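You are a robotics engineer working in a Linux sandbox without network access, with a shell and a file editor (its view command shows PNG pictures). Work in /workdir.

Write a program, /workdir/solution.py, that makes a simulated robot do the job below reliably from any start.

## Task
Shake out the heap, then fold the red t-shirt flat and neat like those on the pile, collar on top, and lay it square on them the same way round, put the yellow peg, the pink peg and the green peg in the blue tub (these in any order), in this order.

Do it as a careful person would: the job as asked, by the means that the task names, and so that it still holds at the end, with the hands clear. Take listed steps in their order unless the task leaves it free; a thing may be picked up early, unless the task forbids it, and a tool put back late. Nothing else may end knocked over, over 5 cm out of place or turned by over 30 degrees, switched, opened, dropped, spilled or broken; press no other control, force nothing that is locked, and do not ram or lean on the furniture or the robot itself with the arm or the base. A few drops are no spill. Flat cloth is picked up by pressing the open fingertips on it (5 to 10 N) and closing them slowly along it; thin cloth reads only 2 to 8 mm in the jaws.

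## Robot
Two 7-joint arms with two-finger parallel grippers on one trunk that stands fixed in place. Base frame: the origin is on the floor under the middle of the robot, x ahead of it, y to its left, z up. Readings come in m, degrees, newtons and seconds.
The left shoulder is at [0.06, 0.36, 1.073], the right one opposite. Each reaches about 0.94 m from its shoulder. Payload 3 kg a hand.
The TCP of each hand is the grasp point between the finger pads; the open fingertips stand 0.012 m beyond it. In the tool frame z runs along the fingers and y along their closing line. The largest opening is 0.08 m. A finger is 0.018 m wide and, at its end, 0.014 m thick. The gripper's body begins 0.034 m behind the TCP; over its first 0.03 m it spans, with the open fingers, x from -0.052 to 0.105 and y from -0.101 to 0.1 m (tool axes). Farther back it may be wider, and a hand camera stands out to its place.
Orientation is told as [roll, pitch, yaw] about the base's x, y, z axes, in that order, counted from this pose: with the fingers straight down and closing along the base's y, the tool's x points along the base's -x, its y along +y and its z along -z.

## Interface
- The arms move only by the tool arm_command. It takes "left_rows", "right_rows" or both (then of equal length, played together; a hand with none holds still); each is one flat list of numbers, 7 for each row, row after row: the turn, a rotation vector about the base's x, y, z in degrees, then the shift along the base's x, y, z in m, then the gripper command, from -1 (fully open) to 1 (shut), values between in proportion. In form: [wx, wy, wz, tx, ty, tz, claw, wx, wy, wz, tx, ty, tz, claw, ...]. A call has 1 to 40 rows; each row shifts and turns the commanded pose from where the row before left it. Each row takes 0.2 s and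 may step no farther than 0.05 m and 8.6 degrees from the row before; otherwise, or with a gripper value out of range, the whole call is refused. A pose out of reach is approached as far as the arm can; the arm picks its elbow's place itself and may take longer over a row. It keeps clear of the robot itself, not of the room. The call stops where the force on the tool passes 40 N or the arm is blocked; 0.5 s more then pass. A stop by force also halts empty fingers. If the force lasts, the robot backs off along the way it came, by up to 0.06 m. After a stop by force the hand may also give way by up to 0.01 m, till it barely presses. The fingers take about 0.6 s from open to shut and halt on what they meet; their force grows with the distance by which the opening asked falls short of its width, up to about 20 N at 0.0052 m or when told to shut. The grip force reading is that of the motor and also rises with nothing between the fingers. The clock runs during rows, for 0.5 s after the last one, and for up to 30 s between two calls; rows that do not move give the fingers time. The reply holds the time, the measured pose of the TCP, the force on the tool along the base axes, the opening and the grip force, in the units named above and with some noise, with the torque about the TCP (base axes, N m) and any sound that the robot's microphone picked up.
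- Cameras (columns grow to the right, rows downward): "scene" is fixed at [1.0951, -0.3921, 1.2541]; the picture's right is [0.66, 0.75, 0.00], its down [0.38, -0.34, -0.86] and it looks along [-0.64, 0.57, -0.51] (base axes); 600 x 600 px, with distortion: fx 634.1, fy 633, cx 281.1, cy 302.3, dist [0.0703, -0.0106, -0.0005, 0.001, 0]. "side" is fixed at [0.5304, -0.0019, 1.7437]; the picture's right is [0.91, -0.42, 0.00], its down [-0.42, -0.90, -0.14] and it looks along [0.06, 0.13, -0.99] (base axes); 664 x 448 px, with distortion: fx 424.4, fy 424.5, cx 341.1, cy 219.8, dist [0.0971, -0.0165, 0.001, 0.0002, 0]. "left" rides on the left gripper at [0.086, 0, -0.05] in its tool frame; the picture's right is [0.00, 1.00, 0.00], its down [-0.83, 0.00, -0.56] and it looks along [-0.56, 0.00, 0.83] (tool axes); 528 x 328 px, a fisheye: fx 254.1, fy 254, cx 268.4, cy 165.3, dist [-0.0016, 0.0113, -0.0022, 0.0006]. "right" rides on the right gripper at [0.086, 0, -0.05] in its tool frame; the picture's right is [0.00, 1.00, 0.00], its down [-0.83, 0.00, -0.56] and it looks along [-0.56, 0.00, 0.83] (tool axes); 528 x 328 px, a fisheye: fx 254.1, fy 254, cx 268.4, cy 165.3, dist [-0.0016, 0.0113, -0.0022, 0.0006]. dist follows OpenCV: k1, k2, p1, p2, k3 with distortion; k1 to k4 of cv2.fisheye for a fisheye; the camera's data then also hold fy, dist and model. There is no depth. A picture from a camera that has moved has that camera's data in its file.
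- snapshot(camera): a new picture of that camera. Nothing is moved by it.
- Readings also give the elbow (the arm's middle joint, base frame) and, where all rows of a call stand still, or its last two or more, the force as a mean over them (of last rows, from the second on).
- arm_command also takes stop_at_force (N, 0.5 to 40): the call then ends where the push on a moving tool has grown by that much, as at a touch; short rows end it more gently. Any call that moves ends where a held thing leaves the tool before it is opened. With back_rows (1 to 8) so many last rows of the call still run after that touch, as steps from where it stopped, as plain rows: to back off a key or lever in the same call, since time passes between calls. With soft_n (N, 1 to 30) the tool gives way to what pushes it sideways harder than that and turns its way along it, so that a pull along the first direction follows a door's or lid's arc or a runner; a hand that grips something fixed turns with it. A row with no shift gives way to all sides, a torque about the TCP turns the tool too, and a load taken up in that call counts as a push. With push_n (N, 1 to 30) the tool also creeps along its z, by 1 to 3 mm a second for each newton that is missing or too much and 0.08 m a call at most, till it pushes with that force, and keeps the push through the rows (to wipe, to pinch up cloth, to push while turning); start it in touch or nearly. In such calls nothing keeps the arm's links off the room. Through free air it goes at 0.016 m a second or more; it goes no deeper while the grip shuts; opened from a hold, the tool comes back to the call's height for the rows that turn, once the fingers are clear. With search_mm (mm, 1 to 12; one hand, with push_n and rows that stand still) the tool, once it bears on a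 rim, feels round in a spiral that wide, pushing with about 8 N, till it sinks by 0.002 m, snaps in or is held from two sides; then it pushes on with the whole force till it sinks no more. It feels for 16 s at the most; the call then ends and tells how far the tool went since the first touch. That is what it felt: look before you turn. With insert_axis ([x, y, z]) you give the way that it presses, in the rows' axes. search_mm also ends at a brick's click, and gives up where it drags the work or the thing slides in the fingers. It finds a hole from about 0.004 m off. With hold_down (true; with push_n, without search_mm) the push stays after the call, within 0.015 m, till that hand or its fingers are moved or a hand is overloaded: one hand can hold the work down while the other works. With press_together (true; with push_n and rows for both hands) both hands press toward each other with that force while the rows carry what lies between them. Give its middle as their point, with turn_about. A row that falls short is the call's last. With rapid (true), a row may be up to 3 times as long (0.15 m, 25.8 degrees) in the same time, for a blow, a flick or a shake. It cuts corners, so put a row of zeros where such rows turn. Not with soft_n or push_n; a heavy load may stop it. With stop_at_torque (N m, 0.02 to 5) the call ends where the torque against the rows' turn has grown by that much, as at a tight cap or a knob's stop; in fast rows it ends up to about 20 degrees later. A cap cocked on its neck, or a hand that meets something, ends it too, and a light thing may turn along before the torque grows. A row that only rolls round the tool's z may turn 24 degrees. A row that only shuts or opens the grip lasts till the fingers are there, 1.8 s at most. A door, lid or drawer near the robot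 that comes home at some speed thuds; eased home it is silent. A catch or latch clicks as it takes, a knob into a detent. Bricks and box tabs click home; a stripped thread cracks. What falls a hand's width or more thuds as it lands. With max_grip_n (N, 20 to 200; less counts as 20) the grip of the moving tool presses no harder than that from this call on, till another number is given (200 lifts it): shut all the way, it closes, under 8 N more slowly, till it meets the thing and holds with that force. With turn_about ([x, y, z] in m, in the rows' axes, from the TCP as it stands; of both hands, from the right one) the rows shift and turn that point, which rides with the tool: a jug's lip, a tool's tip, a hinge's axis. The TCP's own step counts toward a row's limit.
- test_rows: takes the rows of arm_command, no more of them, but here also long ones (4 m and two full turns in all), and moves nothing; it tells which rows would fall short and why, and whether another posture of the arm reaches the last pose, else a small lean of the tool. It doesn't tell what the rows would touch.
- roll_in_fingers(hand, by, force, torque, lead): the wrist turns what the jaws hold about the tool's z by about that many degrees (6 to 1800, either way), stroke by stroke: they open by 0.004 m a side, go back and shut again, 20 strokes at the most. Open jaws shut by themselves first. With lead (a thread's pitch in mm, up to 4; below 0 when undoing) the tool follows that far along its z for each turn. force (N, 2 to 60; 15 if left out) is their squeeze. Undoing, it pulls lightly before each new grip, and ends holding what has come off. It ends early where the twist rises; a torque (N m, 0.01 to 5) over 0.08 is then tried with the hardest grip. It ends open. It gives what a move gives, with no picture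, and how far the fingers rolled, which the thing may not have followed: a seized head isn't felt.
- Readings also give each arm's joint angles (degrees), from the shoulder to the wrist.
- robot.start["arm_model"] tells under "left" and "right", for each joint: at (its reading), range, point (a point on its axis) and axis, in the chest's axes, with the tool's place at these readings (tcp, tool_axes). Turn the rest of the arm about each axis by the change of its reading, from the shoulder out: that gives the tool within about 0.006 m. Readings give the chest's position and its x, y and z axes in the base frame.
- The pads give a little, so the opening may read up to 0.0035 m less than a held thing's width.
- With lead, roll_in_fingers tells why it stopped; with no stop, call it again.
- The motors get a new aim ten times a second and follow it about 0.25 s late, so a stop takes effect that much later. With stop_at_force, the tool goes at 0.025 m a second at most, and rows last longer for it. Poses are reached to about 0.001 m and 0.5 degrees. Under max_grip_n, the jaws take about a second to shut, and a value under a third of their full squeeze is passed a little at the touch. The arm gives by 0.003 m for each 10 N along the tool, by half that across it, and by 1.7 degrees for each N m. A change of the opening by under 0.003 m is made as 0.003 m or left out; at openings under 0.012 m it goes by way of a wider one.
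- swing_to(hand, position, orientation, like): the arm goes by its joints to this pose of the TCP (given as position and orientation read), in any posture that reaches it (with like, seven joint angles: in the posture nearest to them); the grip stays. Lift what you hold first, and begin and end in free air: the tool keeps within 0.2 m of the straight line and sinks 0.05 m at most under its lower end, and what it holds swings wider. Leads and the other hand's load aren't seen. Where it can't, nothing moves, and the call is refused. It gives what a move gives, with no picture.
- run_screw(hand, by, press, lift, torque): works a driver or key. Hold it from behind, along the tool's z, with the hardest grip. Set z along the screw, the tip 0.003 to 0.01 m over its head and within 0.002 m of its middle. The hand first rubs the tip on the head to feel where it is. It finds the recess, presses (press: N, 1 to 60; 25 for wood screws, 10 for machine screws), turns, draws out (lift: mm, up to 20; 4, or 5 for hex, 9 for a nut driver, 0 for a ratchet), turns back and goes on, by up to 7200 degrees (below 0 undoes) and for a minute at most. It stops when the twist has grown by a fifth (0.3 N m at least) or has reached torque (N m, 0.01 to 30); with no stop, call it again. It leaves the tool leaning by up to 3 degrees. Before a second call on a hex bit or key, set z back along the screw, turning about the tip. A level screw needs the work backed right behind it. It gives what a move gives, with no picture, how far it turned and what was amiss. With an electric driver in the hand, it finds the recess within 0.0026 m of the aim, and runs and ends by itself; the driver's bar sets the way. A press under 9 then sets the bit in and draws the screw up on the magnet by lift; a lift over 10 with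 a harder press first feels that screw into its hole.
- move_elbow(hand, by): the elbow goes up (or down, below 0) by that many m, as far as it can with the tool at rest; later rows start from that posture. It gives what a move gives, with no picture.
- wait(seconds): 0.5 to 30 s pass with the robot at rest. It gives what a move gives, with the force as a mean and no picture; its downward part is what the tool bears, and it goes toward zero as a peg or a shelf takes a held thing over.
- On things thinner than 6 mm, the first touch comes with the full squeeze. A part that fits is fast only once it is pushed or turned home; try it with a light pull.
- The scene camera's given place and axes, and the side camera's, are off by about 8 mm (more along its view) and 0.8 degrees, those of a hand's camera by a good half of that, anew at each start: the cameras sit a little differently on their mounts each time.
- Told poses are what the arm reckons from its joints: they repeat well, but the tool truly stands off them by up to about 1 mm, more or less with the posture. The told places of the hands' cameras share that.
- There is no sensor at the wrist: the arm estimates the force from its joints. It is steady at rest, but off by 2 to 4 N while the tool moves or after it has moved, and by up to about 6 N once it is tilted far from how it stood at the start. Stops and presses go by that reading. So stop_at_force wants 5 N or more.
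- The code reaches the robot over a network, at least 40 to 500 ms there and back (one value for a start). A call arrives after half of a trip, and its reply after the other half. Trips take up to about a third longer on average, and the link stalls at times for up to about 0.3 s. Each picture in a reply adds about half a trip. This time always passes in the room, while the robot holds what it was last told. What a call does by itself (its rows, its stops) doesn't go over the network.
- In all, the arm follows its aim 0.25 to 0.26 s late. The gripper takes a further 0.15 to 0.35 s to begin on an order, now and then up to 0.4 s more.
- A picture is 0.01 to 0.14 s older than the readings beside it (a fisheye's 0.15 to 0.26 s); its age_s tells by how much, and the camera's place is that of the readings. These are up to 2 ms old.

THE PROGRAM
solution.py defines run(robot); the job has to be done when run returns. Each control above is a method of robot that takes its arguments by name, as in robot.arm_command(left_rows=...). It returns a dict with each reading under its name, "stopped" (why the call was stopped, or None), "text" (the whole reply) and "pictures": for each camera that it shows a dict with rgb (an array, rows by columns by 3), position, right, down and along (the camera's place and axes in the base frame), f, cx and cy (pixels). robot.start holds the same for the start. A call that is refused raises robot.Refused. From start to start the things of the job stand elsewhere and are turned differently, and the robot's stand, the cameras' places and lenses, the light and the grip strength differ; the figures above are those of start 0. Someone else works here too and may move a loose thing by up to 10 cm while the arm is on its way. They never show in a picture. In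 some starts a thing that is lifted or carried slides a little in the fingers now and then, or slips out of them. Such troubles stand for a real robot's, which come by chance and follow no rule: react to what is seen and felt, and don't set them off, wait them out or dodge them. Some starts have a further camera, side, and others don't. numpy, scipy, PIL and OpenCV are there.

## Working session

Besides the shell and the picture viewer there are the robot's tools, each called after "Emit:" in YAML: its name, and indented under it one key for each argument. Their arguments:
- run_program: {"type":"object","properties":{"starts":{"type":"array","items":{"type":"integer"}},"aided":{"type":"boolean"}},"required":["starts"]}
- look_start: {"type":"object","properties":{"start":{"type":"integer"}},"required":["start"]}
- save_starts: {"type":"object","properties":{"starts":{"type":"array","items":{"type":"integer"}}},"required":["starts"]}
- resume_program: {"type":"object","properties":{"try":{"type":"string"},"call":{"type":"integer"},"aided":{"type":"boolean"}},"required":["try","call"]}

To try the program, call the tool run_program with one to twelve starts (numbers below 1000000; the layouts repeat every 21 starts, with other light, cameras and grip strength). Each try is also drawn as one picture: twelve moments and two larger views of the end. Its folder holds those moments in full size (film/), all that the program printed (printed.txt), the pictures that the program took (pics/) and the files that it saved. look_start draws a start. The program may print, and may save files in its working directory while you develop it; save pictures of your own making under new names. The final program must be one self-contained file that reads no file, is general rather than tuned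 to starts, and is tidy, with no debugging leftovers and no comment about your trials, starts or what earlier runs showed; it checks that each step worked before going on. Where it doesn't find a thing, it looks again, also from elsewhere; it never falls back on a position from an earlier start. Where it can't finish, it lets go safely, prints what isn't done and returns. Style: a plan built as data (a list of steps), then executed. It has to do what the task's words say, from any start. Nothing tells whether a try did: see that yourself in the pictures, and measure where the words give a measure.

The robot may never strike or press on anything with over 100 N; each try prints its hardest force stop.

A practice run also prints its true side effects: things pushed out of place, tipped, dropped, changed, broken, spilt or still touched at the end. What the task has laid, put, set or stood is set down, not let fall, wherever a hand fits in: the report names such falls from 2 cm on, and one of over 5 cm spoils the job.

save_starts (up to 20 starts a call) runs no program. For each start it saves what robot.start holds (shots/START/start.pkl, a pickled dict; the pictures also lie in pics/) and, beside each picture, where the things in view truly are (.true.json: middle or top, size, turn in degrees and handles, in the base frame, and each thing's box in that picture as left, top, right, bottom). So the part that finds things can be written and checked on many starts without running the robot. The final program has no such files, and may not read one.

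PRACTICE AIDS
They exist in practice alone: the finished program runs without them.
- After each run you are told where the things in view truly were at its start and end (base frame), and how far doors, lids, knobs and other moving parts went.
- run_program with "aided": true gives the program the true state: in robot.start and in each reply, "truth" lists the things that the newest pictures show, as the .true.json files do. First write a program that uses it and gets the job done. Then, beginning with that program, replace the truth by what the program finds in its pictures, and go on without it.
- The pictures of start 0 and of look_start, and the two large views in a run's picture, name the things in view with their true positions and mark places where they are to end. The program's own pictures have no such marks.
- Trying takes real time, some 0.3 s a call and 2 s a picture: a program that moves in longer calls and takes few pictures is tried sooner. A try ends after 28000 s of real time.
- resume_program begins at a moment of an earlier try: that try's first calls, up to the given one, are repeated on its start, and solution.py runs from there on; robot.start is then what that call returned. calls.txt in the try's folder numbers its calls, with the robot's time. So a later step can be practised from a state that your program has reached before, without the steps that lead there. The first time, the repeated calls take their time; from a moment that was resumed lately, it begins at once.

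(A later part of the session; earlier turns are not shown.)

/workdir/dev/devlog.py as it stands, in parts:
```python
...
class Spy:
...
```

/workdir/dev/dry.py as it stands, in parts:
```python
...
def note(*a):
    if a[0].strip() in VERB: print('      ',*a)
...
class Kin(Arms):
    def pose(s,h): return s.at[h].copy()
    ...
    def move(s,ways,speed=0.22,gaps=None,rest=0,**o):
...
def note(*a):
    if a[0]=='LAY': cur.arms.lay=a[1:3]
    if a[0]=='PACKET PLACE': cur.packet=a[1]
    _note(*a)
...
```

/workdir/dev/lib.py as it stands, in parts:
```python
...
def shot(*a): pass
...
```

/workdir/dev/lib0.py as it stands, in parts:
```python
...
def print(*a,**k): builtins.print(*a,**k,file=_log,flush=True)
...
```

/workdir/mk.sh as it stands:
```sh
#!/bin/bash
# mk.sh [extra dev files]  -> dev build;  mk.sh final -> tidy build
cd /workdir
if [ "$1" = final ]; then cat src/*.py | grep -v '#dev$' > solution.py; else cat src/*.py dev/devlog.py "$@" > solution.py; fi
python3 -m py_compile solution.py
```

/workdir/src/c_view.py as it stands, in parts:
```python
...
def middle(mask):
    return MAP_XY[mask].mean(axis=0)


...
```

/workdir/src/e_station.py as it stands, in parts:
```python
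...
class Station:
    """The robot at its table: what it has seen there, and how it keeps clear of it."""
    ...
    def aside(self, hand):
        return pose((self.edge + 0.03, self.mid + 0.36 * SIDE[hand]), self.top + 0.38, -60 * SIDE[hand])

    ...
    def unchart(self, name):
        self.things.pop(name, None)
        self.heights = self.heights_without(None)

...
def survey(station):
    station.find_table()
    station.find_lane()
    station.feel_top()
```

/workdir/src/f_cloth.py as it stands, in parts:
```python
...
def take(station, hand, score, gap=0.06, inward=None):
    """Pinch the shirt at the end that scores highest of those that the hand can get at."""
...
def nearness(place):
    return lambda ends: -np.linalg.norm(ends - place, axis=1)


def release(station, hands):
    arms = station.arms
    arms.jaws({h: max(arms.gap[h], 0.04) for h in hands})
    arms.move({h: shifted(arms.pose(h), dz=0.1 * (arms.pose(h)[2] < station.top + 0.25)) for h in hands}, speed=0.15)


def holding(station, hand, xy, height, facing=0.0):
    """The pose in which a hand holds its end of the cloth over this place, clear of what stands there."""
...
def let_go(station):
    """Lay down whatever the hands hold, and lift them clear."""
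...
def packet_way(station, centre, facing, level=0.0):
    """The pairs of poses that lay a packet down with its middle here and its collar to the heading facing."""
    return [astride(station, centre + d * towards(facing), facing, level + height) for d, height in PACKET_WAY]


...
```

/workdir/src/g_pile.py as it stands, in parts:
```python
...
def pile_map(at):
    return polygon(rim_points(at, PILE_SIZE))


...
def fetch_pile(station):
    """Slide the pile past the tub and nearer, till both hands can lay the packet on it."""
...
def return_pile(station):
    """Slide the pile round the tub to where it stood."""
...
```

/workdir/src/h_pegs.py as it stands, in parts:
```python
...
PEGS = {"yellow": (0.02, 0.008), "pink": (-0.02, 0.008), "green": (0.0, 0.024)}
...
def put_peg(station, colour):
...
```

```bash
cd /workdir && cat src/g_pile.py
```

```text
# ---------------------------------------------------------------------- pile
# The pile stands beyond the right hand's reach, and a folded shirt keeps its shape only in two
# hands. So the pile is slid nearer to take the shirt, and then back to its place.
# A place of the pile is [x, y, heading of its collars].

PULL = 180                       # a slide's direction counts from that heading; this one is drawn by the top
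LONGEST_SLIDE = {PULL: 0.16, 0: 0.14, 90: 0.34, -90: 0.34}
SLIDE_STEP = 0.015
MOST_BEND = 400.0                # degrees per metre of a push
GYRATION = (PILE_SIZE ** 2).sum() / 12
FINGER_SPAN = FULL_GAP + 0.014   # between the middles of the open fingertips
FARTHEST = 0.915                 # from its shoulder, a hand still lays a packet down


def pile_map(at):
    return polygon(rim_points(at, PILE_SIZE))


def bare_pile_in(station, views):
    """The place of the pile with nothing on it, or None."""
    mask = largest(opened(footprint(views, station.top + 0.028, station.top + 0.04, lambda view: view.colour("green")), 0.02))
    if not 0.7 < area(mask) / PILE_SIZE.prod() < 1.2:
        return None
    centre, angle, _ = rectangle(mask, 0.0 if station.pile is None else station.pile[2])
    return np.append(centre + 0.005 * towards(angle), angle)


def top_shirt_in(station, views):
    """The place of the red shirt on the pile, or None."""
    mask = shirt_map(views, station.top + PILE_HEIGHT + 0.018)
    if not 0.7 < area(mask) / PILE_SIZE.prod() < 1.4:
        return None
    centre, angle, _ = rectangle(mask, station.pile[2])
    return np.append(centre, angle)


def find_pile(station, near):
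    """Look for the pile and chart it, with the tub and the pegs that show beside it."""
    arms, stacked = station.arms, station.under_shirt is not None
    arms.move({"right": station.aside("right")}, gaps={"right": FULL_GAP})
    finder = top_shirt_in if stacked else bare_pile_in
    station.pile = look_for(station, "left", lambda views: finder(station, views), "pile", near, yaw=0.0, height=0.38)
    if stacked:
        station.pile += station.under_shirt
    note('PILE', station.pile, truth('folded green t-shirt', station), truth('folded blue t-shirt', station))  #dev
    pile = pile_map(station.pile)
    station.chart("pile", pile, STACK_HEIGHT if stacked else PILE_HEIGHT)
    if tub_in(station, station.views) is not None:
        pegs = [peg_in(station, station.views, colour) for colour in PEGS]
        station.unchart("low things")
        station.chart("pegs", np.any([np.zeros_like(pile), *(m for m in pegs if m is not None)], axis=0), PEG_HEIGHT)
    return station.pile


def hand_at_pile(station, hand, at, side, offset, lean, roll, flip):
    """The poses that slide the pile at these places: two fingertips against its side, or one on its near edge."""
    onward, across = towards(at[..., 2] + side), towards(at[..., 2] + side + 90)
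    if side == PULL:
        xy = at[..., :2] + onward * (PILE_SIZE[0] / 2 - 0.025)
        yaw = station.arms.unwound(hand, xy, at[..., 2] - 90 + flip)
        return pose(xy, station.top + PILE_HEIGHT + TIP - 0.008, yaw, -12 * onward)
    sin, cos = np.sin(np.radians(lean)), np.cos(np.radians(lean))
    xy = at[..., :2] + across * offset - onward * (PILE_SIZE[int(side != 0)] / 2 + 0.009 + TIP * sin)
    z = station.top + 0.005 + TIP * cos + 0.009 * sin + 0.054 * np.sin(np.radians(roll))
    yaw = station.arms.unwound(hand, xy, at[..., 2] + side + flip)
    return pose(xy, z, yaw, onward * lean + across * roll * np.sign(-side or 1))


def grips_along(station, ways, side, bends, room, spare):
    """Yields, best first, a hand, its poses along these ways of the pile, and for how many places they will do."""
    stacked, heights = station.under_shirt is not None, station.heights_without("pile")
    leans = {PULL: (0,), 0: (35, 25)}.get(side, (20, 25, 14) if stacked else (5, 13, 21))
    rolls, shifts = ((0, 6), (0, 0.018, 0.034)) if abs(side) == 90 else ((0,), (0, 0.02, -0.02)[:1 + 2 * (side == 0)])
    behind = ways[:, :1] - 0.022 * (side != PULL) * np.pad(towards(ways[:, :1, 2] + side), ((0, 0), (0, 0), (0, 1)))
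    ways = np.concatenate([behind, ways], axis=1)
    for shift, lean, roll, hand, flip in itertools.product(shifts, leans, rolls, HANDS, (0, 180)):
        offset = shift * np.sign(side or 1) - GYRATION * np.radians(bends[:, None, None])
        poses = hand_at_pile(station, hand, ways, side, offset, lean, roll, flip)
        going = np.flatnonzero(np.abs(offset) + FINGER_SPAN / 2 < PILE_SIZE[int(side == 0)] / 2 - 0.014)
        counts = np.zeros(len(ways), int)
        for part in np.split(np.arange(ways.shape[1]), (1, 5, 11)):
            p = poses[going][:, part]
            if p.size:
                fingers = np.minimum(*(sample(room, p[..., :2] + towards(p[..., 3] + s) * FINGER_SPAN / 2) for s in (90, -90)))
                good = station.arms.reaches(hand, p, spare[going, None]) & station.clears(p, heights) & (fingers > 0.014)
                counts[going] += good.cumprod(axis=1).sum(axis=1)
                going = going[good.all(axis=1)]
        yield hand, poses, counts - 1


def next_slide(station, sides, miss, count=400):
    """The first slide (side, hand, poses, place reached) of the series that best lessens miss(place); or None.

    The series grow as a tree: for each of the sides in turn, arcs start from the places reached so far.
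    """
    rng = np.random.default_rng(0)
    room = signed_distance(np.any([mask for name, (mask, _) in station.things.items() if name != "pile"], axis=0))
    places, costs, firsts = station.pile[None], np.zeros(1), [None]
    for side in sides:
        order = costs.argsort()
        spread_out = order[np.unique(np.round(places[order] / (0.015, 0.015, 4)), axis=0, return_index=True)[1]]
        weights = np.exp(-(costs + miss(places))[spread_out] / 0.25)
        parents = rng.choice(spread_out, count, p=weights / weights.sum())
        parents[:count // 6] = 0
        bends = rng.uniform(-MOST_BEND, MOST_BEND, count) * rng.random(count) * (side != PULL)
        lengths = np.arange(0, LONGEST_SLIDE[side], SLIDE_STEP)
        turned = bends[:, None] * lengths
        chords = (lengths * np.sinc(turned / 360))[..., None] * towards(places[parents, 2:] + turned / 2 + side)
        ways = places[parents, None] + np.dstack([chords, turned])
        gaps = np.minimum.accumulate(sample(room, rim_points(ways, PILE_SIZE)).min(axis=2), axis=1)
        crowding = np.maximum(np.minimum(gaps[:, :1], 0.012) - gaps, 0)
        clear = (gaps > np.minimum(gaps[:, :1], 0) - 0.01) & (np.abs(ways[..., 2]) < 42)
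        counts = np.max([n for _, _, n in grips_along(station, ways, side, bends, room, 0.007 * (parents > 0))], axis=0)
        i, k = np.nonzero(clear.cumprod(axis=1) * (np.arange(len(lengths)) < counts[:, None]) * (lengths > 0))
        firsts += [firsts[parents[a]] or (side, ways[a:a + 1, :b + 1], bends[a:a + 1]) for a, b in zip(i, k)]
        costs = np.append(costs, costs[parents[i]] + 0.015 + 0.02 * lengths[k] + 5e-7 * turned[i, k] * bends[i] + 3 * crowding[i, k])
        places = np.vstack([places, ways[i, k]])
    best = (costs + miss(places)).argmin()
    note('SERIES', len(places), places[best], costs[best], miss(places[best]))  #dev
    if firsts[best] is None:
        return None
    side, way, bend = firsts[best]
    return next((side, hand, poses[0], way[0, -1]) for hand, poses, n in grips_along(station, way, side, bend, room, np.zeros(1))
                if n[0] == way.shape[1])


def slide(station, side, hand, poses, goal):
    arms = station.arms
    note('SLIDE', side, hand, poses[0], poses[-1], 'goal', goal)  #dev
    if not all(station.leaves_room(hand, shifted(p, dz=dz), 0.03) for p in poses[[0, -1]] for dz in (0.0, 0.15)):
        arms.move({OTHER[hand]: station.aside(OTHER[hand])})
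    arms.move({hand: [shifted(poses[0], dx=-0.03, dz=0.16), shifted(poses[0], dz=0.08), shifted(poses[0], dz=0.002 * (side == PULL))]},
              speed=(0.22, 0.2, 0.1), gaps={hand: FULL_GAP})
    if side == PULL:
        arms.move({hand: arms.pose(hand)}, rest=6, push_n=10)
        arms.move({hand: arms.pose(hand) + poses[-1] - poses[0]}, speed=0.015, push_n=10)
        arms.move({hand: shifted(arms.pose(hand), dz=0.1)})
    else:
        back = shifted(poses[-1], *(-0.02 * towards(goal[2] + side)))
        arms.move({hand: [*poses[1:], back, shifted(back, dx=-0.02, dz=0.14)]}, speed=[0.05] * len(poses) + [0.15])
    station.pile = goal
    find_pile(station, goal[:2])


def fetch_pile(station):
    """Slide the pile past the tub and nearer, till both hands can lay the packet on it."""
    arms = station.arms

    def out_of_reach(at):
        ends = {h: at[..., :2] + PACKET_WAY[0][0] * towards(at[..., 2]) + CLAMP_SPAN / 2 * towards(at[..., 2] + 90 * SIDE[h])
                for h in HANDS}
        farthest = np.maximum(*(np.linalg.norm(ends[h] - arms.shoulder(h)[:2], axis=-1) for h in HANDS))
        return 3 * np.maximum(farthest - FARTHEST, 0) + 0.001 * np.abs(at[..., 2] + 10)

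    station.chart("packet", opened(station.shirt, 0.01), 0.035)
    find_pile(station, (station.edge + 0.35, station.lane[1] + 0.12) if station.pile is None else station.pile[:2])
    if station.home is None:
        station.home = station.pile
    for _ in range(7):
        if None not in packet_way(station, station.pile[:2], station.pile[2], PILE_HEIGHT):
            station.unchart("packet")
            return station.look()
        found = next_slide(station, (PULL, -90, -90, PULL, -90, PULL), out_of_reach)
        if found is None:
            break
        slide(station, *found)
    raise Trouble("the pile can't be brought within reach")


def is_packet(station):
    """The packet's middle, heading and the level that it lies on, if it is whole; or None."""
    on_pile = station.pile is not None and station.shirt.any() and np.linalg.norm(middle(station.shirt) - station.pile[:2]) < 0.07
    shape = packet_shape(station, PILE_HEIGHT * on_pile)
    return (*shape, PILE_HEIGHT * on_pile) if shape and abs(wrap(shape[1])) < 35 else None


def stack(station):
    """Lift the packet by its fold and lay it on the pile."""
    centre, collar, size, level = is_packet(station)
    at = station.pile
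    way = packet_way(station, at[:2], at[2], PILE_HEIGHT)
    lift_packet(station, centre - towards(collar) * (size[0] / 2 - 0.018), collar, level, 0.05, 4.0,
                (at[:2] + 0.06 * towards(at[2]), at[2], PILE_HEIGHT + 0.27))
    lay_packet(station, way)
    station.arms.move({"right": station.aside("right")}, gaps={"right": FULL_GAP})
    station.shirt = shirt_map(station.look_over("left", at[:2], 0.0, 0.4), station.top + PILE_HEIGHT + 0.018)
    shot(station, 'stacked')  #dev
    note('STACKED', at, _spy[0].truth.get('small red t-shirt'), truth('folded green t-shirt', station))  #dev
    shape = packet_shape(station, PILE_HEIGHT)
    if shape is None:
        raise Trouble("the shirt has lost its shape")
    own = (outline(opened(station.shirt, 0.01)) - at[:2]) @ turn(at[2])[:2, :2]
    edges = np.array([own.max(axis=0), -own.min(axis=0)]) - PILE_SIZE / 2
    note('EDGES', edges.ravel())  #dev
    if np.abs(edges).max() > 0.023 or abs(wrap(shape[1] - at[2])) > 12:
        raise Trouble("the shirt does not lie square on the pile")
    station.under_shirt = at - top_shirt_in(station, station.views)
    station.chart("pile", pile_map(at), STACK_HEIGHT)


def return_pile(station):
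    """Slide the pile round the tub to where it stood."""
    home = station.home

    def from_home(at):
        off = np.abs(at[..., 2] - home[2])
        return 2 * np.linalg.norm(at[..., :2] - home[:2], axis=-1) + 0.0007 * off + 0.004 * np.maximum(off - 15, 0)

    for _ in range(7):
        found = from_home(station.pile) > 0.05 and next_slide(station, (-90, 0, 90, 0, 90, 90, 90), from_home)
        if not found:
            break
        slide(station, *found)
    if np.linalg.norm(station.pile[:2] - home[:2]) > 0.046 or abs(station.pile[2] - home[2]) > 27:
        raise Trouble("the pile is not back in its place")


def clear_lane(station):
    """Get the shirt off the pile and the pile home, if it has been fetched, and chart the lane."""
    arms = station.arms
    if station.pile is not None and np.linalg.norm(station.pile[:2] - station.home[:2]) > 0.04:
        near_pile = station.shirt & grown(pile_map(station.pile), 0.02)
        if area(near_pile) > 0.0005:
            places = MAP_XY[opened(station.shirt, 0.015)]
            xy = places[np.linalg.norm(places - middle(station.shirt) + (0.03, 0.02), axis=1).argmin()]
            arms.move({"left": station.aside("left")})
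            pinch_ends(station, {"right": (arms.leaning("right", xy, station.top + sample(station.heights, [xy])[0] + 0.025, 90.0), 90.0)}, 0.07)
            place = np.array([station.edge + 0.12, station.lane[0] + 0.13])
            arms.move({"right": [holding(station, "right", *way) for way in ((xy, 0.45), (place, 0.45), (place, 0.06))]}, speed=0.15)
            release(station, ["right"])
        find_pile(station, station.pile[:2])
        return_pile(station)
    station.find_lane()
```

```bash
cd /workdir && cat > dev/pp.py <<'EOF'
def run(robot):
    global top_shirt_in
    robot=Spy(robot); st=Station(robot); arms=st.arms
    try:
        survey(st)
        c=middle(st.shirt); arms.move({'left':st.aside('left')})
        take(st,'right',nearness(c-(0.1,0.0)))
        b=middle(st.things['basket'][0]); b[0]=min(b[0],st.edge+0.17)
        xy=arms.pose('right')[:2]
        arms.move({'right':[holding(st,'right',*w) for w in ((xy,0.3),(b,0.62),(b,0.2))]},speed=0.24)
        release(st,['right'])
        y=max(min(st.lane[1]-0.125,0.11)-0.235,st.lane[0]+0.115)
        for y in np.arange(y,st.mid+0.01,0.01):
            if None not in packet_way(st,np.array([st.edge+0.138,y]),0.0): break
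        st.shirt=pile_map(np.array([st.edge+0.138,y,0.0]))
        note('STEP fetch',robot.t)
        try: fetch_pile(st)
        except Trouble as e: print('TROUBLE',e); note('SETBACK',e); st.unchart('packet')
        shot(st,'fetched'); print('fetched',st.pile)
        st.under_shirt=np.zeros(3); top_shirt_in=bare_pile_in
        note('STEP return',robot.t)
        try: return_pile(st)
        except Trouble as e: print('TROUBLE',e); note('SETBACK',e)
        print('returned',st.pile-st.home)
        for colour in PEGS:
            note('STEP peg',colour,robot.t)
            put_peg(st,colour)
        let_go(st)
    except (Trouble,robot.Refused) as e: print('TROUBLE',e); note('SETBACK',e)
    shot(st,'end')
EOF
./mk.sh dev/pp.py
```

```text
(no output)
```

Emit:
run_program:
  starts: [0,1,2,3,4,5,6,7,8,10,11,12]
  aided: true

```text
start 0: the program ran to its end; ended at 141 s after 69 calls; force stops 0; side effects: none; picture: runs/034_start0/film.png
truly, at the start (base frame, m): small red t-shirt middle [0.77, -0.113, 0.775], its own corners (two of the hem, then the upper outer ends) [[0.763, -0.157, 0.741], [0.743, -0.107, 0.742], [0.76, 0.003, 0.741], [0.828, -0.153, 0.741]], the middle of its top edge [0.771, -0.083, 0.796], 18% lying open; yellow peg middle [0.555, 0.381, 0.749], turned -144.0 degrees; peg tub top [0.643, 0.187, 0.744], turned -58.0 degrees; pink peg middle [0.641, 0.384, 0.749], turned -94.0 degrees; green peg middle [0.702, 0.365, 0.749], turned -90.0 degrees; blue tub middle [0.643, 0.187, 0.765], turned -58.0 degrees
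truly, at the end (base frame, m): small red t-shirt middle [0.7, -0.514, 0.785], its own corners (two of the hem, then the upper outer ends) [[0.676, -0.571, 0.747], [0.641, -0.572, 0.746], [0.608, -0.474, 0.801], [0.704, -0.513, 0.745]], the middle of its top edge [0.665, -0.469, 0.808], 16% lying open; yellow peg middle [0.663, 0.202, 0.753], turned -64.0 degrees; peg tub top [0.643, 0.187, 0.744], turned -58.0 degrees; pink peg middle [0.624, 0.175, 0.753], turned -54.0 degrees; green peg middle [0.642, 0.189, 0.753], turned -55.0 degrees; blue tub middle [0.643, 0.187, 0.765], turned -58.0 degrees; washing basket middle [0.791, -0.487, 0.785], turned -5.0 degrees
TROUBLE the pile can't be brought within reach
fetched [0.883 0.188 5.711]
returned [0. 0. 0.]

start 1: the program ran to its end; ended at 122 s after 69 calls; force stops 0; side effects: none; picture: runs/034_start1/film.png
truly, at the start (base frame, m): small red t-shirt middle [0.773, -0.041, 0.772], its own corners (two of the hem, then the upper outer ends) [[0.694, -0.046, 0.741], [0.766, -0.037, 0.741], [0.822, -0.139, 0.741], [0.718, 0.036, 0.741]], the middle of its top edge [0.857, -0.063, 0.745], 21% lying open; yellow peg middle [0.574, 0.437, 0.749], turned -91.0 degrees; peg tub top [0.632, 0.259, 0.744], turned -89.0 degrees; pink peg middle [0.634, 0.416, 0.749], turned -93.0 degrees; green peg middle [0.701, 0.436, 0.749], turned -104.0 degrees; blue tub middle [0.632, 0.259, 0.765], turned -89.0 degrees
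truly, at the end (base frame, m): small red t-shirt middle [0.714, -0.487, 0.786], its own corners (two of the hem, then the upper outer ends) [[0.687, -0.522, 0.784], [0.671, -0.529, 0.749], [0.718, -0.451, 0.745], [0.637, -0.51, 0.754]], the middle of its top edge [0.654, -0.497, 0.769], 13% lying open; yellow peg middle [0.65, 0.264, 0.753], turned -91.0 degrees; peg tub top [0.632, 0.259, 0.744], turned -89.0 degrees; pink peg middle [0.603, 0.26, 0.753], turned -85.0 degrees; green peg middle [0.632, 0.262, 0.752], turned -87.0 degrees; blue tub middle [0.632, 0.259, 0.765], turned -89.0 degrees; washing basket middle [0.779, -0.447, 0.785], turned -5.0 degrees
TROUBLE the pile can't be brought within reach
fetched [0.843 0.222 3.991]
returned [0. 0. 0.]

start 2: the program ran to its end; ended at 130 s after 69 calls; force stops 0; side effects: none; picture: runs/034_start2/film.png
truly, at the start (base frame, m): small red t-shirt middle [0.767, -0.11, 0.772], its own corners (two of the hem, then the upper outer ends) [[0.846, -0.105, 0.741], [0.774, -0.114, 0.741], [0.718, -0.011, 0.741], [0.822, -0.186, 0.741]], the middle of its top edge [0.683, -0.087, 0.745], 20% lying open; yellow peg middle [0.584, 0.412, 0.749], turned -92.0 degrees; peg tub top [0.608, 0.218, 0.744], turned -97.0 degrees; pink peg middle [0.635, 0.358, 0.749], turned -83.0 degrees; green peg middle [0.687, 0.375, 0.749], turned -92.0 degrees; blue tub middle [0.608, 0.218, 0.765], turned -97.0 degrees
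truly, at the end (base frame, m): small red t-shirt middle [0.687, -0.545, 0.782], its own corners (two of the hem, then the upper outer ends) [[0.66, -0.488, 0.749], [0.665, -0.552, 0.756], [0.656, -0.595, 0.785], [0.717, -0.497, 0.745]], the middle of its top edge [0.626, -0.571, 0.746], 13% lying open; yellow peg middle [0.628, 0.218, 0.753], turned -103.0 degrees; peg tub top [0.608, 0.218, 0.744], turned -97.0 degrees; pink peg middle [0.587, 0.223, 0.753], turned -95.0 degrees; green peg middle [0.607, 0.22, 0.753], turned -100.0 degrees; blue tub middle [0.608, 0.218, 0.765], turned -97.0 degrees; washing basket middle [0.721, -0.519, 0.785], turned -4.0 degrees
TROUBLE the pile can't be brought within reach
fetched [  0.867   0.24  -19.654]
returned [0. 0. 0.]

start 3: the program ran to its end; ended at 37 s after 15 calls; force stops 1, the hardest at 40 N; side effects: child tee is still touched; picture: runs/034_start3/film.png
truly, at the start (base frame, m): small red t-shirt middle [0.77, -0.063, 0.775], its own corners (two of the hem, then the upper outer ends) [[0.763, -0.107, 0.741], [0.743, -0.057, 0.742], [0.76, 0.053, 0.741], [0.828, -0.103, 0.741]], the middle of its top edge [0.771, -0.033, 0.796], 18% lying open; yellow peg middle [0.561, 0.465, 0.749], turned 102.0 degrees; peg tub top [0.635, 0.287, 0.744], turned -67.0 degrees; pink peg middle [0.621, 0.459, 0.749], turned -80.0 degrees; green peg middle [0.69, 0.451, 0.749], turned -70.0 degrees; blue tub middle [0.635, 0.287, 0.765], turned -67.0 degrees; folded green t-shirt middle [0.889, 0.269, 0.771], turned -95.0 degrees; folded blue t-shirt middle [0.89, 0.266, 0.75], turned -97.0 degrees
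truly, at the end (base frame, m): small red t-shirt middle [0.688, -0.502, 1.043], its own corners (two of the hem, then the upper outer ends) [[0.658, -0.541, 1.038], [0.625, -0.535, 1.028], [0.608, -0.539, 1.008], [0.703, -0.488, 0.853]], the middle of its top edge [0.646, -0.476, 1.082], 12% lying open; yellow peg middle [0.561, 0.465, 0.749], turned 102.0 degrees; peg tub top [0.635, 0.287, 0.744], turned -67.0 degrees; pink peg middle [0.621, 0.459, 0.749], turned -80.0 degrees; green peg middle [0.69, 0.451, 0.749], turned -70.0 degrees; washing basket middle [0.726, -0.458, 0.785], turned -2.0 degrees; blue tub middle [0.635, 0.287, 0.765], turned -67.0 degrees
TROUBLE stopped in row 31 (right hand): the force on the tool passed its limit at 40 N (the readings are from after the stop); the commanded pose is now the measured one

start 4: the program ran to its end; ended at 145 s after 69 calls; force stops 0; side effects: none; picture: runs/034_start4/film.png
truly, at the start (base frame, m): small red t-shirt middle [0.773, -0.041, 0.772], its own corners (two of the hem, then the upper outer ends) [[0.694, -0.046, 0.741], [0.766, -0.037, 0.741], [0.822, -0.139, 0.741], [0.718, 0.036, 0.741]], the middle of its top edge [0.857, -0.063, 0.745], 21% lying open; yellow peg middle [0.564, 0.46, 0.749], turned -70.0 degrees; peg tub top [0.62, 0.277, 0.744], turned -76.0 degrees; pink peg middle [0.629, 0.464, 0.749], turned -107.0 degrees; green peg middle [0.702, 0.442, 0.749], turned -91.0 degrees; blue tub middle [0.62, 0.277, 0.765], turned -76.0 degrees
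truly, at the end (base frame, m): small red t-shirt middle [0.705, -0.48, 0.793], its own corners (two of the hem, then the upper outer ends) [[0.692, -0.535, 0.823], [0.673, -0.551, 0.763], [0.689, -0.441, 0.745], [0.651, -0.555, 0.832]], the middle of its top edge [0.719, -0.499, 0.755], 15% lying open; yellow peg middle [0.638, 0.287, 0.753], turned -81.0 degrees; peg tub top [0.62, 0.277, 0.744], turned -76.0 degrees; pink peg middle [0.596, 0.274, 0.753], turned -70.0 degrees; green peg middle [0.618, 0.283, 0.753], turned -76.0 degrees; blue tub middle [0.62, 0.277, 0.765], turned -76.0 degrees; washing basket middle [0.804, -0.445, 0.785], turned 0.0 degrees
TROUBLE the pile can't be brought within reach
fetched [ 0.868  0.267 10.539]
returned [0. 0. 0.]

start 5: the program ran to its end; ended at 40 s after 15 calls; force stops 1, the hardest at 40 N; side effects: child tee is still touched; picture: runs/034_start5/film.png
truly, at the start (base frame, m): small red t-shirt middle [0.767, -0.009, 0.772], its own corners (two of the hem, then the upper outer ends) [[0.846, -0.005, 0.741], [0.774, -0.014, 0.741], [0.718, 0.089, 0.741], [0.822, -0.086, 0.741]], the middle of its top edge [0.683, 0.013, 0.745], 20% lying open; yellow peg middle [0.57, 0.5, 0.749], turned -91.0 degrees; peg tub top [0.624, 0.276, 0.744], turned -72.0 degrees; pink peg middle [0.629, 0.446, 0.749], turned -101.0 degrees; green peg middle [0.688, 0.472, 0.749], turned -105.0 degrees; blue tub middle [0.624, 0.276, 0.765], turned -72.0 degrees
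truly, at the end (base frame, m): small red t-shirt middle [0.695, -0.47, 1.185], its own corners (two of the hem, then the upper outer ends) [[0.661, -0.429, 1.095], [0.668, -0.483, 1.151], [0.655, -0.539, 1.239], [0.734, -0.392, 0.994]], the middle of its top edge [0.637, -0.526, 1.096], 13% lying open; yellow peg middle [0.57, 0.5, 0.749], turned -91.0 degrees; peg tub top [0.624, 0.276, 0.744], turned -72.0 degrees; pink peg middle [0.629, 0.446, 0.749], turned -101.0 degrees; green peg middle [0.688, 0.472, 0.749], turned -105.0 degrees; blue tub middle [0.624, 0.276, 0.765], turned -72.0 degrees
TROUBLE stopped in row 26 (right hand): the force on the tool passed its limit at 40 N (the readings are from after the stop); the commanded pose is now the measured one

start 6: the program ran to its end; ended at 139 s after 69 calls; force stops 0; side effects: none; picture: runs/034_start6/film.png
truly, at the start (base frame, m): small red t-shirt middle [0.767, -0.109, 0.772], its own corners (two of the hem, then the upper outer ends) [[0.846, -0.105, 0.741], [0.774, -0.114, 0.741], [0.718, -0.011, 0.741], [0.822, -0.186, 0.741]], the middle of its top edge [0.683, -0.087, 0.745], 20% lying open; yellow peg middle [0.555, 0.422, 0.749], turned -33.0 degrees; peg tub top [0.606, 0.209, 0.744], turned -86.0 degrees; pink peg middle [0.634, 0.337, 0.749], turned -102.0 degrees; green peg middle [0.705, 0.384, 0.749], turned -111.0 degrees; blue tub middle [0.606, 0.209, 0.765], turned -86.0 degrees
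truly, at the end (base frame, m): small red t-shirt middle [0.694, -0.51, 0.778], its own corners (two of the hem, then the upper outer ends) [[0.669, -0.462, 0.746], [0.691, -0.522, 0.761], [0.657, -0.582, 0.765], [0.723, -0.467, 0.745]], the middle of its top edge [0.642, -0.515, 0.748], 15% lying open; yellow peg middle [0.629, 0.213, 0.753], turned -91.0 degrees; peg tub top [0.606, 0.209, 0.744], turned -86.0 degrees; pink peg middle [0.584, 0.212, 0.753], turned -88.0 degrees; green peg middle [0.607, 0.21, 0.759], turned -88.0 degrees; blue tub middle [0.606, 0.209, 0.765], turned -86.0 degrees; washing basket middle [0.726, -0.488, 0.785], turned -11.0 degrees
TROUBLE the pile can't be brought within reach
fetched [0.883 0.255 0.   ]
returned [0. 0. 0.]

start 7: the program ran to its end; ended at 41 s after 15 calls; force stops 1, the hardest at 40 N; side effects: child tee is still touched; picture: runs/034_start7/film.png
truly, at the start (base frame, m): small red t-shirt middle [0.77, -0.037, 0.775], its own corners (two of the hem, then the upper outer ends) [[0.777, 0.007, 0.741], [0.797, -0.043, 0.742], [0.779, -0.153, 0.741], [0.712, 0.003, 0.741]], the middle of its top edge [0.769, -0.066, 0.797], 18% lying open; yellow peg middle [0.584, 0.42, 0.749], turned -93.0 degrees; peg tub top [0.641, 0.296, 0.744], turned -94.0 degrees; pink peg middle [0.63, 0.442, 0.749], turned -83.0 degrees; green peg middle [0.684, 0.449, 0.749], turned -96.0 degrees; blue tub middle [0.641, 0.296, 0.765], turned -94.0 degrees
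truly, at the end (base frame, m): small red t-shirt middle [0.694, -0.504, 0.875], its own corners (two of the hem, then the upper outer ends) [[0.638, -0.474, 0.763], [0.714, -0.471, 0.746], [0.697, -0.523, 0.745], [0.682, -0.53, 0.919]], the middle of its top edge [0.709, -0.54, 0.881], 11% lying open; yellow peg middle [0.584, 0.42, 0.749], turned -93.0 degrees; peg tub top [0.641, 0.296, 0.744], turned -94.0 degrees; pink peg middle [0.63, 0.442, 0.749], turned -83.0 degrees; green peg middle [0.684, 0.449, 0.749], turned -96.0 degrees; washing basket middle [0.797, -0.43, 0.785], turned 1.0 degrees; blue tub middle [0.641, 0.296, 0.765], turned -94.0 degrees
TROUBLE stopped in row 30 (right hand): the force on the tool passed its limit at 40 N (the readings are from after the stop); the commanded pose is now the measured one

start 8: the program ran to its end; ended at 34 s after 15 calls; force stops 1, the hardest at 54 N; side effects: child tee is still touched; picture: runs/034_start8/film.png
truly, at the start (base frame, m): small red t-shirt middle [0.77, -0.013, 0.775], its own corners (two of the hem, then the upper outer ends) [[0.763, -0.057, 0.741], [0.743, -0.007, 0.742], [0.76, 0.103, 0.741], [0.828, -0.053, 0.741]], the middle of its top edge [0.771, 0.017, 0.796], 18% lying open; yellow peg middle [0.57, 0.49, 0.749], turned -93.0 degrees; peg tub top [0.626, 0.324, 0.744], turned -85.0 degrees; pink peg middle [0.633, 0.49, 0.749], turned -107.0 degrees; green peg middle [0.709, 0.501, 0.749], turned -59.0 degrees; blue tub middle [0.626, 0.324, 0.765], turned -85.0 degrees
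truly, at the end (base frame, m): small red t-shirt middle [0.701, -0.465, 1.254], its own corners (two of the hem, then the upper outer ends) [[0.676, -0.507, 1.269], [0.656, -0.504, 1.238], [0.62, -0.517, 1.221], [0.714, -0.446, 1.066]], the middle of its top edge [0.663, -0.442, 1.292], 12% lying open; yellow peg middle [0.57, 0.49, 0.749], turned -93.0 degrees; peg tub top [0.626, 0.324, 0.744], turned -85.0 degrees; pink peg middle [0.633, 0.49, 0.749], turned -107.0 degrees; green peg middle [0.709, 0.501, 0.749], turned -59.0 degrees; blue tub middle [0.626, 0.324, 0.765], turned -85.0 degrees
TROUBLE stopped in row 26 (right hand): the force on the tool passed its limit at 54 N (the readings are from after the stop); the commanded pose is now the measured one

start 10: the program ran to its end; ended at 36 s after 15 calls; force stops 1, the hardest at 40 N; side effects: child tee is still touched; picture: runs/034_start10/film.png
truly, at the start (base frame, m): small red t-shirt middle [0.773, 0.009, 0.772], its own corners (two of the hem, then the upper outer ends) [[0.694, 0.004, 0.741], [0.766, 0.013, 0.741], [0.822, -0.089, 0.741], [0.718, 0.086, 0.741]], the middle of its top edge [0.857, -0.013, 0.745], 21% lying open; yellow peg middle [0.57, 0.49, 0.749], turned -90.0 degrees; peg tub top [0.642, 0.324, 0.744], turned -57.0 degrees; pink peg middle [0.627, 0.47, 0.749], turned -91.0 degrees; green peg middle [0.683, 0.474, 0.749], turned -94.0 degrees; blue tub middle [0.642, 0.324, 0.765], turned -57.0 degrees
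truly, at the end (base frame, m): small red t-shirt middle [0.698, -0.459, 1.218], its own corners (two of the hem, then the upper outer ends) [[0.689, -0.508, 1.311], [0.725, -0.554, 1.094], [0.693, -0.402, 1.012], [0.677, -0.502, 1.201]], the middle of its top edge [0.679, -0.484, 1.141], 12% lying open; yellow peg middle [0.57, 0.49, 0.749], turned -90.0 degrees; peg tub top [0.642, 0.324, 0.744], turned -57.0 degrees; pink peg middle [0.627, 0.47, 0.749], turned -91.0 degrees; green peg middle [0.683, 0.474, 0.749], turned -94.0 degrees; blue tub middle [0.642, 0.324, 0.765], turned -57.0 degrees
TROUBLE stopped in row 26 (right hand): the force on the tool passed its limit at 40 N (the readings are from after the stop); the commanded pose is now the measured one

start 11: the program ran to its end; ended at 149 s after 73 calls; force stops 0; side effects: none; picture: runs/034_start11/film.png
truly, at the start (base frame, m): small red t-shirt middle [0.77, -0.113, 0.775], its own corners (two of the hem, then the upper outer ends) [[0.763, -0.157, 0.741], [0.743, -0.107, 0.742], [0.76, 0.003, 0.741], [0.828, -0.153, 0.741]], the middle of its top edge [0.771, -0.083, 0.796], 18% lying open; yellow peg middle [0.547, 0.441, 0.749], turned 102.0 degrees; peg tub top [0.607, 0.237, 0.744], turned -88.0 degrees; pink peg middle [0.625, 0.406, 0.749], turned -75.0 degrees; green peg middle [0.677, 0.394, 0.749], turned -85.0 degrees; blue tub middle [0.607, 0.237, 0.765], turned -88.0 degrees
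truly, at the end (base frame, m): small red t-shirt middle [0.689, -0.532, 0.783], its own corners (two of the hem, then the upper outer ends) [[0.655, -0.596, 0.759], [0.622, -0.569, 0.765], [0.589, -0.52, 0.829], [0.704, -0.542, 0.745]], the middle of its top edge [0.655, -0.495, 0.768], 15% lying open; yellow peg middle [0.625, 0.24, 0.753], turned 90.0 degrees; peg tub top [0.607, 0.237, 0.744], turned -88.0 degrees; pink peg middle [0.581, 0.237, 0.753], turned -87.0 degrees; green peg middle [0.606, 0.236, 0.752], turned -95.0 degrees; blue tub middle [0.607, 0.237, 0.765], turned -88.0 degrees; washing basket middle [0.768, -0.492, 0.785], turned -1.0 degrees
TROUBLE the pile can't be brought within reach
fetched [ 0.85   0.209 -6.633]
returned [0. 0. 0.]

start 12: the program ran to its end; ended at 120 s after 69 calls; force stops 0; side effects: none; picture: runs/034_start12/film.png
truly, at the start (base frame, m): small red t-shirt middle [0.767, -0.11, 0.772], its own corners (two of the hem, then the upper outer ends) [[0.846, -0.105, 0.741], [0.774, -0.114, 0.741], [0.718, -0.011, 0.741], [0.822, -0.186, 0.741]], the middle of its top edge [0.683, -0.087, 0.745], 20% lying open; yellow peg middle [0.57, 0.39, 0.749], turned -90.0 degrees; peg tub top [0.605, 0.229, 0.744], turned -87.0 degrees; pink peg middle [0.63, 0.398, 0.749], turned -69.0 degrees; green peg middle [0.706, 0.404, 0.749], turned -97.0 degrees; blue tub middle [0.605, 0.229, 0.765], turned -87.0 degrees
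truly, at the end (base frame, m): small red t-shirt middle [0.692, -0.502, 0.792], its own corners (two of the hem, then the upper outer ends) [[0.783, -0.557, 0.746], [0.656, -0.439, 0.752], [0.622, -0.522, 0.834], [0.63, -0.511, 0.745]], the middle of its top edge [0.683, -0.537, 0.827], 12% lying open; yellow peg middle [0.627, 0.232, 0.753], turned -86.0 degrees; peg tub top [0.605, 0.229, 0.744], turned -87.0 degrees; pink peg middle [0.58, 0.23, 0.753], turned -86.0 degrees; green peg middle [0.603, 0.229, 0.753], turned -86.0 degrees; blue tub middle [0.605, 0.229, 0.765], turned -87.0 degrees; washing basket middle [0.766, -0.468, 0.785], turned -6.0 degrees
TROUBLE the pile can't be brought within reach
fetched [0.843 0.219 5.315]
returned [0. 0. 0.]
```

```bash
ls /workdir/runs | tail -12
```

```text
034_start0
034_start1
034_start10
034_start11
034_start12
034_start2
034_start3
034_start4
034_start5
034_start6
034_start7
034_start8
```

```bash
cd /workdir && for s in 8 3; do echo == $s; cut -c1-260 runs/034_start$s/log.txt | tail -12; done; echo; sed -n 15,32p runs/034_start1/log.txt | cut -c1-260; grep -h -A3 '^PILE' runs/034_start{0,2,4,6}/log.txt | cut -c1-220
```

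```text
== 8
LANE [-0.296  0.206] 0.5020000000000004
  #7 t=10.7 w=17  R[ 0.549 -0.144  0.777][ 0  0 90]F[-1.6  1.1  0.3] 20.1mm 0.0N  
  #8 t=14.7 w=20 {'stop_at_force': 6} R[ 0.549 -0.144  0.752][ 0  0 90]F[ 0.8  0.8 -1. ] 20.1mm 0.0N stopped in row 17 (right hand): the force on the tool changed by as much as was asked; the commanded pose now lies on th 
TOP 0.7402
  #9 t=16.1 w=21  R[ 0.547 -0.144  0.896][ 0  0 90]F[-1.1  0.6 -0.9] 20.1mm 0.1N  
  #10 t=18.4 w=22  L[0.546 0.314 1.121][  0   0 -60]F[-1.9 -3.3 -0.4] 80.0mm 0.0N  
TAKE right [ 0.696 -0.005  0.752  7.556  0.     0.   ] 7.555869228882476 [ 0.674 -0.008]
  #11 t=22.3 w=30  R[ 0.696 -0.005  0.765][0 0 7]F[-0.4  0.9  0.3] 60.0mm 0.1N  
  #12 t=24.0 w=46 {'stop_at_force': 6} R[ 0.697 -0.005  0.76 ][0 0 8]F[0.  0.8 2. ] 60.1mm 0.1N stopped in row 6 (right hand): the force on the tool changed by as much as was asked; the commanded pose now lies on the 
  #13 t=28.7 w=100 {'push_n': 7} R[ 0.697 -0.004  0.759][0 0 8]F[0.6 0.  6.3] 9.1mm 33.9N  
  #14 t=34.3 w=156  R[ 0.691 -0.495  1.341][-21   7  87]F[-1.3  8.1  1.2] 8.4mm 33.3N stopped in row 26 (right hand): the force on the tool passed its limit at 54 N (the readings are from after the stop); t 
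SETBACK stopped in row 26 (right hand): the force on the tool passed its limit at 54 N (the readings are from after the stop); the commanded pose is now the measured one
== 3
LANE [-0.344  0.188] 0.5320000000000005
  #7 t=12.1 w=14  R[ 0.544 -0.179  0.777][ 0  0 90]F[-0.8  0.2  1. ] 20.4mm 0.0N  
  #8 t=16.2 w=17 {'stop_at_force': 6} R[ 0.543 -0.179  0.752][ 0  0 90]F[ 0.2 -0.1 -0.2] 20.4mm 0.0N stopped in row 17 (right hand): the force on the tool changed by as much as was asked; the commanded pose now lies on th 
TOP 0.7399
  #9 t=17.8 w=18  R[ 0.542 -0.181  0.897][ 0  0 90]F[-1.1  0.   0.3] 20.4mm 0.0N  
  #10 t=20.2 w=20  L[0.544 0.28  1.121][  0   0 -60]F[-1.1 -1.4 -0.3] 80.0mm 0.0N  
TAKE right [ 0.69  -0.052  0.752  9.76   0.     0.   ] 9.76009760904878 [ 0.668 -0.056]
  #11 t=24.2 w=27  R[ 0.69  -0.056  0.764][ 0  0 10]F[0.2 0.  1.7] 60.4mm 0.0N  
  #12 t=26.2 w=48 {'stop_at_force': 6} R[ 0.691 -0.055  0.758][ 0  0 10]F[-0.9 -0.6  2.8] 60.2mm 0.0N stopped in row 6 (right hand): the force on the tool changed by as much as was asked; the commanded pose now lies on the 
  #13 t=30.1 w=76 {'push_n': 7} R[ 0.69  -0.055  0.757][ 0  0 10]F[ 0.6 -0.4  6.2] 8.8mm 37.8N  
  #14 t=36.9 w=161  R[ 0.681 -0.537  1.127][-10   3  89]F[-0.4  1.8  0.4] 7.8mm 33.7N stopped in row 31 (right hand): the force on the tool passed its limit at 40 N (the readings are from after the stop); t 
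SETBACK stopped in row 31 (right hand): the force on the tool passed its limit at 40 N (the readings are from after the stop); the commanded pose is now the measured one

  #13 t=26.1 w=75 {'push_n': 7} R[ 0.7   -0.043  0.757][ 0  0 21]F[ 1.7 -1.2  5.9] 8.3mm 24.7N  
  #14 t=33.1 w=148  R[ 0.686 -0.525  0.935][ 0  0 90]F[ 0.  0. -1.] 7.3mm 20.9N  
  #15 t=34.3 w=162  R[ 0.686 -0.526  0.935][ 0  0 90]F[ 1.  -0.9 -0.1] 40.3mm 0.0N  
  #16 t=35.7 w=175  R[ 0.686 -0.525  1.036][ 0  0 90]F[ 2.1 -1.1 -1.7] 40.3mm 0.1N  
STEP fetch 35.7
  #17 t=38.5 w=183  R[ 0.547 -0.457  1.119][ 0  0 60]F[ 0.1 -0.4 -0.7] 79.9mm 0.0N  
  #18 t=41.0 w=186  L[0.749 0.256 1.121][0 0 0]F[-1.8 -0.6  1. ] 79.9mm 0.0N  
DUMP v03_over call 19 
PILE [0.843 0.222 3.991] ('truly', array([0.85 , 0.226, 0.771]), np.float64(-86.25)) ('truly', array([0.854, 0.23 , 0.75 ]), np.float64(-87.25))
SERIES 1 [0.843 0.222 3.991] 0.0 0.4552698671280231
SETBACK the pile can't be brought within reach
STEP return 41.0
STEP peg yellow 41.0
  #21 t=45.3 w=195  L[0.749 0.256 1.07 ][0 0 0]F[-0.1 -0.7  0.5] 79.9mm 0.1N R[ 0.547 -0.457  1.121][ 0  0 60]F[ 0.7 -0.3 -0.8] 79.9mm 0.0N  
  #22 t=48.5 w=198  L[0.633 0.363 1.07 ][  0   0 -90]F[ 0.2 -2.8 -2.3] 79.9mm 0.0N  
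DUMP v05_over call 23 
TUB [0.627 0.262] 0.0 [0.138 0.112] ('truly', array([0.633, 0.256, 0.765]), np.float64(-89.25))
PEG yellow (array([0.569, 0.433]), np.float64(90.0), array([0.082, 0.03 ])) ('truly', array([0.576, 0.434, 0.749]), np.float64(-91.25))
PILE [0.883 0.188 5.711] ('truly', array([0.893, 0.19 , 0.771]), np.float64(-84.25)) ('truly', array([0.897, 0.194, 0.75 ]), np.float64(-86.25))
SERIES 1 [0.883 0.188 5.711] 0.0 0.5020529209330643
SETBACK the pile can't be brought within reach
STEP return 45.7
--
PILE [  0.867   0.24  -19.654] ('truly', array([0.873, 0.237, 0.771]), np.float64(-108.0)) ('truly', array([0.874, 0.238, 0.75 ]), np.float64(-110.0))
SERIES 1 [  0.867   0.24  -19.654] 0.0 0.39677468692677526
SETBACK the pile can't be brought within reach
STEP return 44.5
--
PILE [ 0.868  0.267 10.539] ('truly', array([0.871, 0.268, 0.771]), np.float64(-80.0)) ('truly', array([0.874, 0.275, 0.75 ]), np.float64(-81.0))
SERIES 1 [ 0.868  0.267 10.539] 0.0 0.6269406479033559
SETBACK the pile can't be brought within reach
STEP return 49.1
--
PILE [0.883 0.255 0.   ] ('truly', array([0.883, 0.253, 0.771]), np.float64(-88.75)) ('truly', array([0.886, 0.255, 0.75 ]), np.float64(-90.75))
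SERIES 1 [0.883 0.255 0.   ] 0.0 0.5929502465617051
SETBACK the pile can't be brought within reach
STEP return 46.8
```

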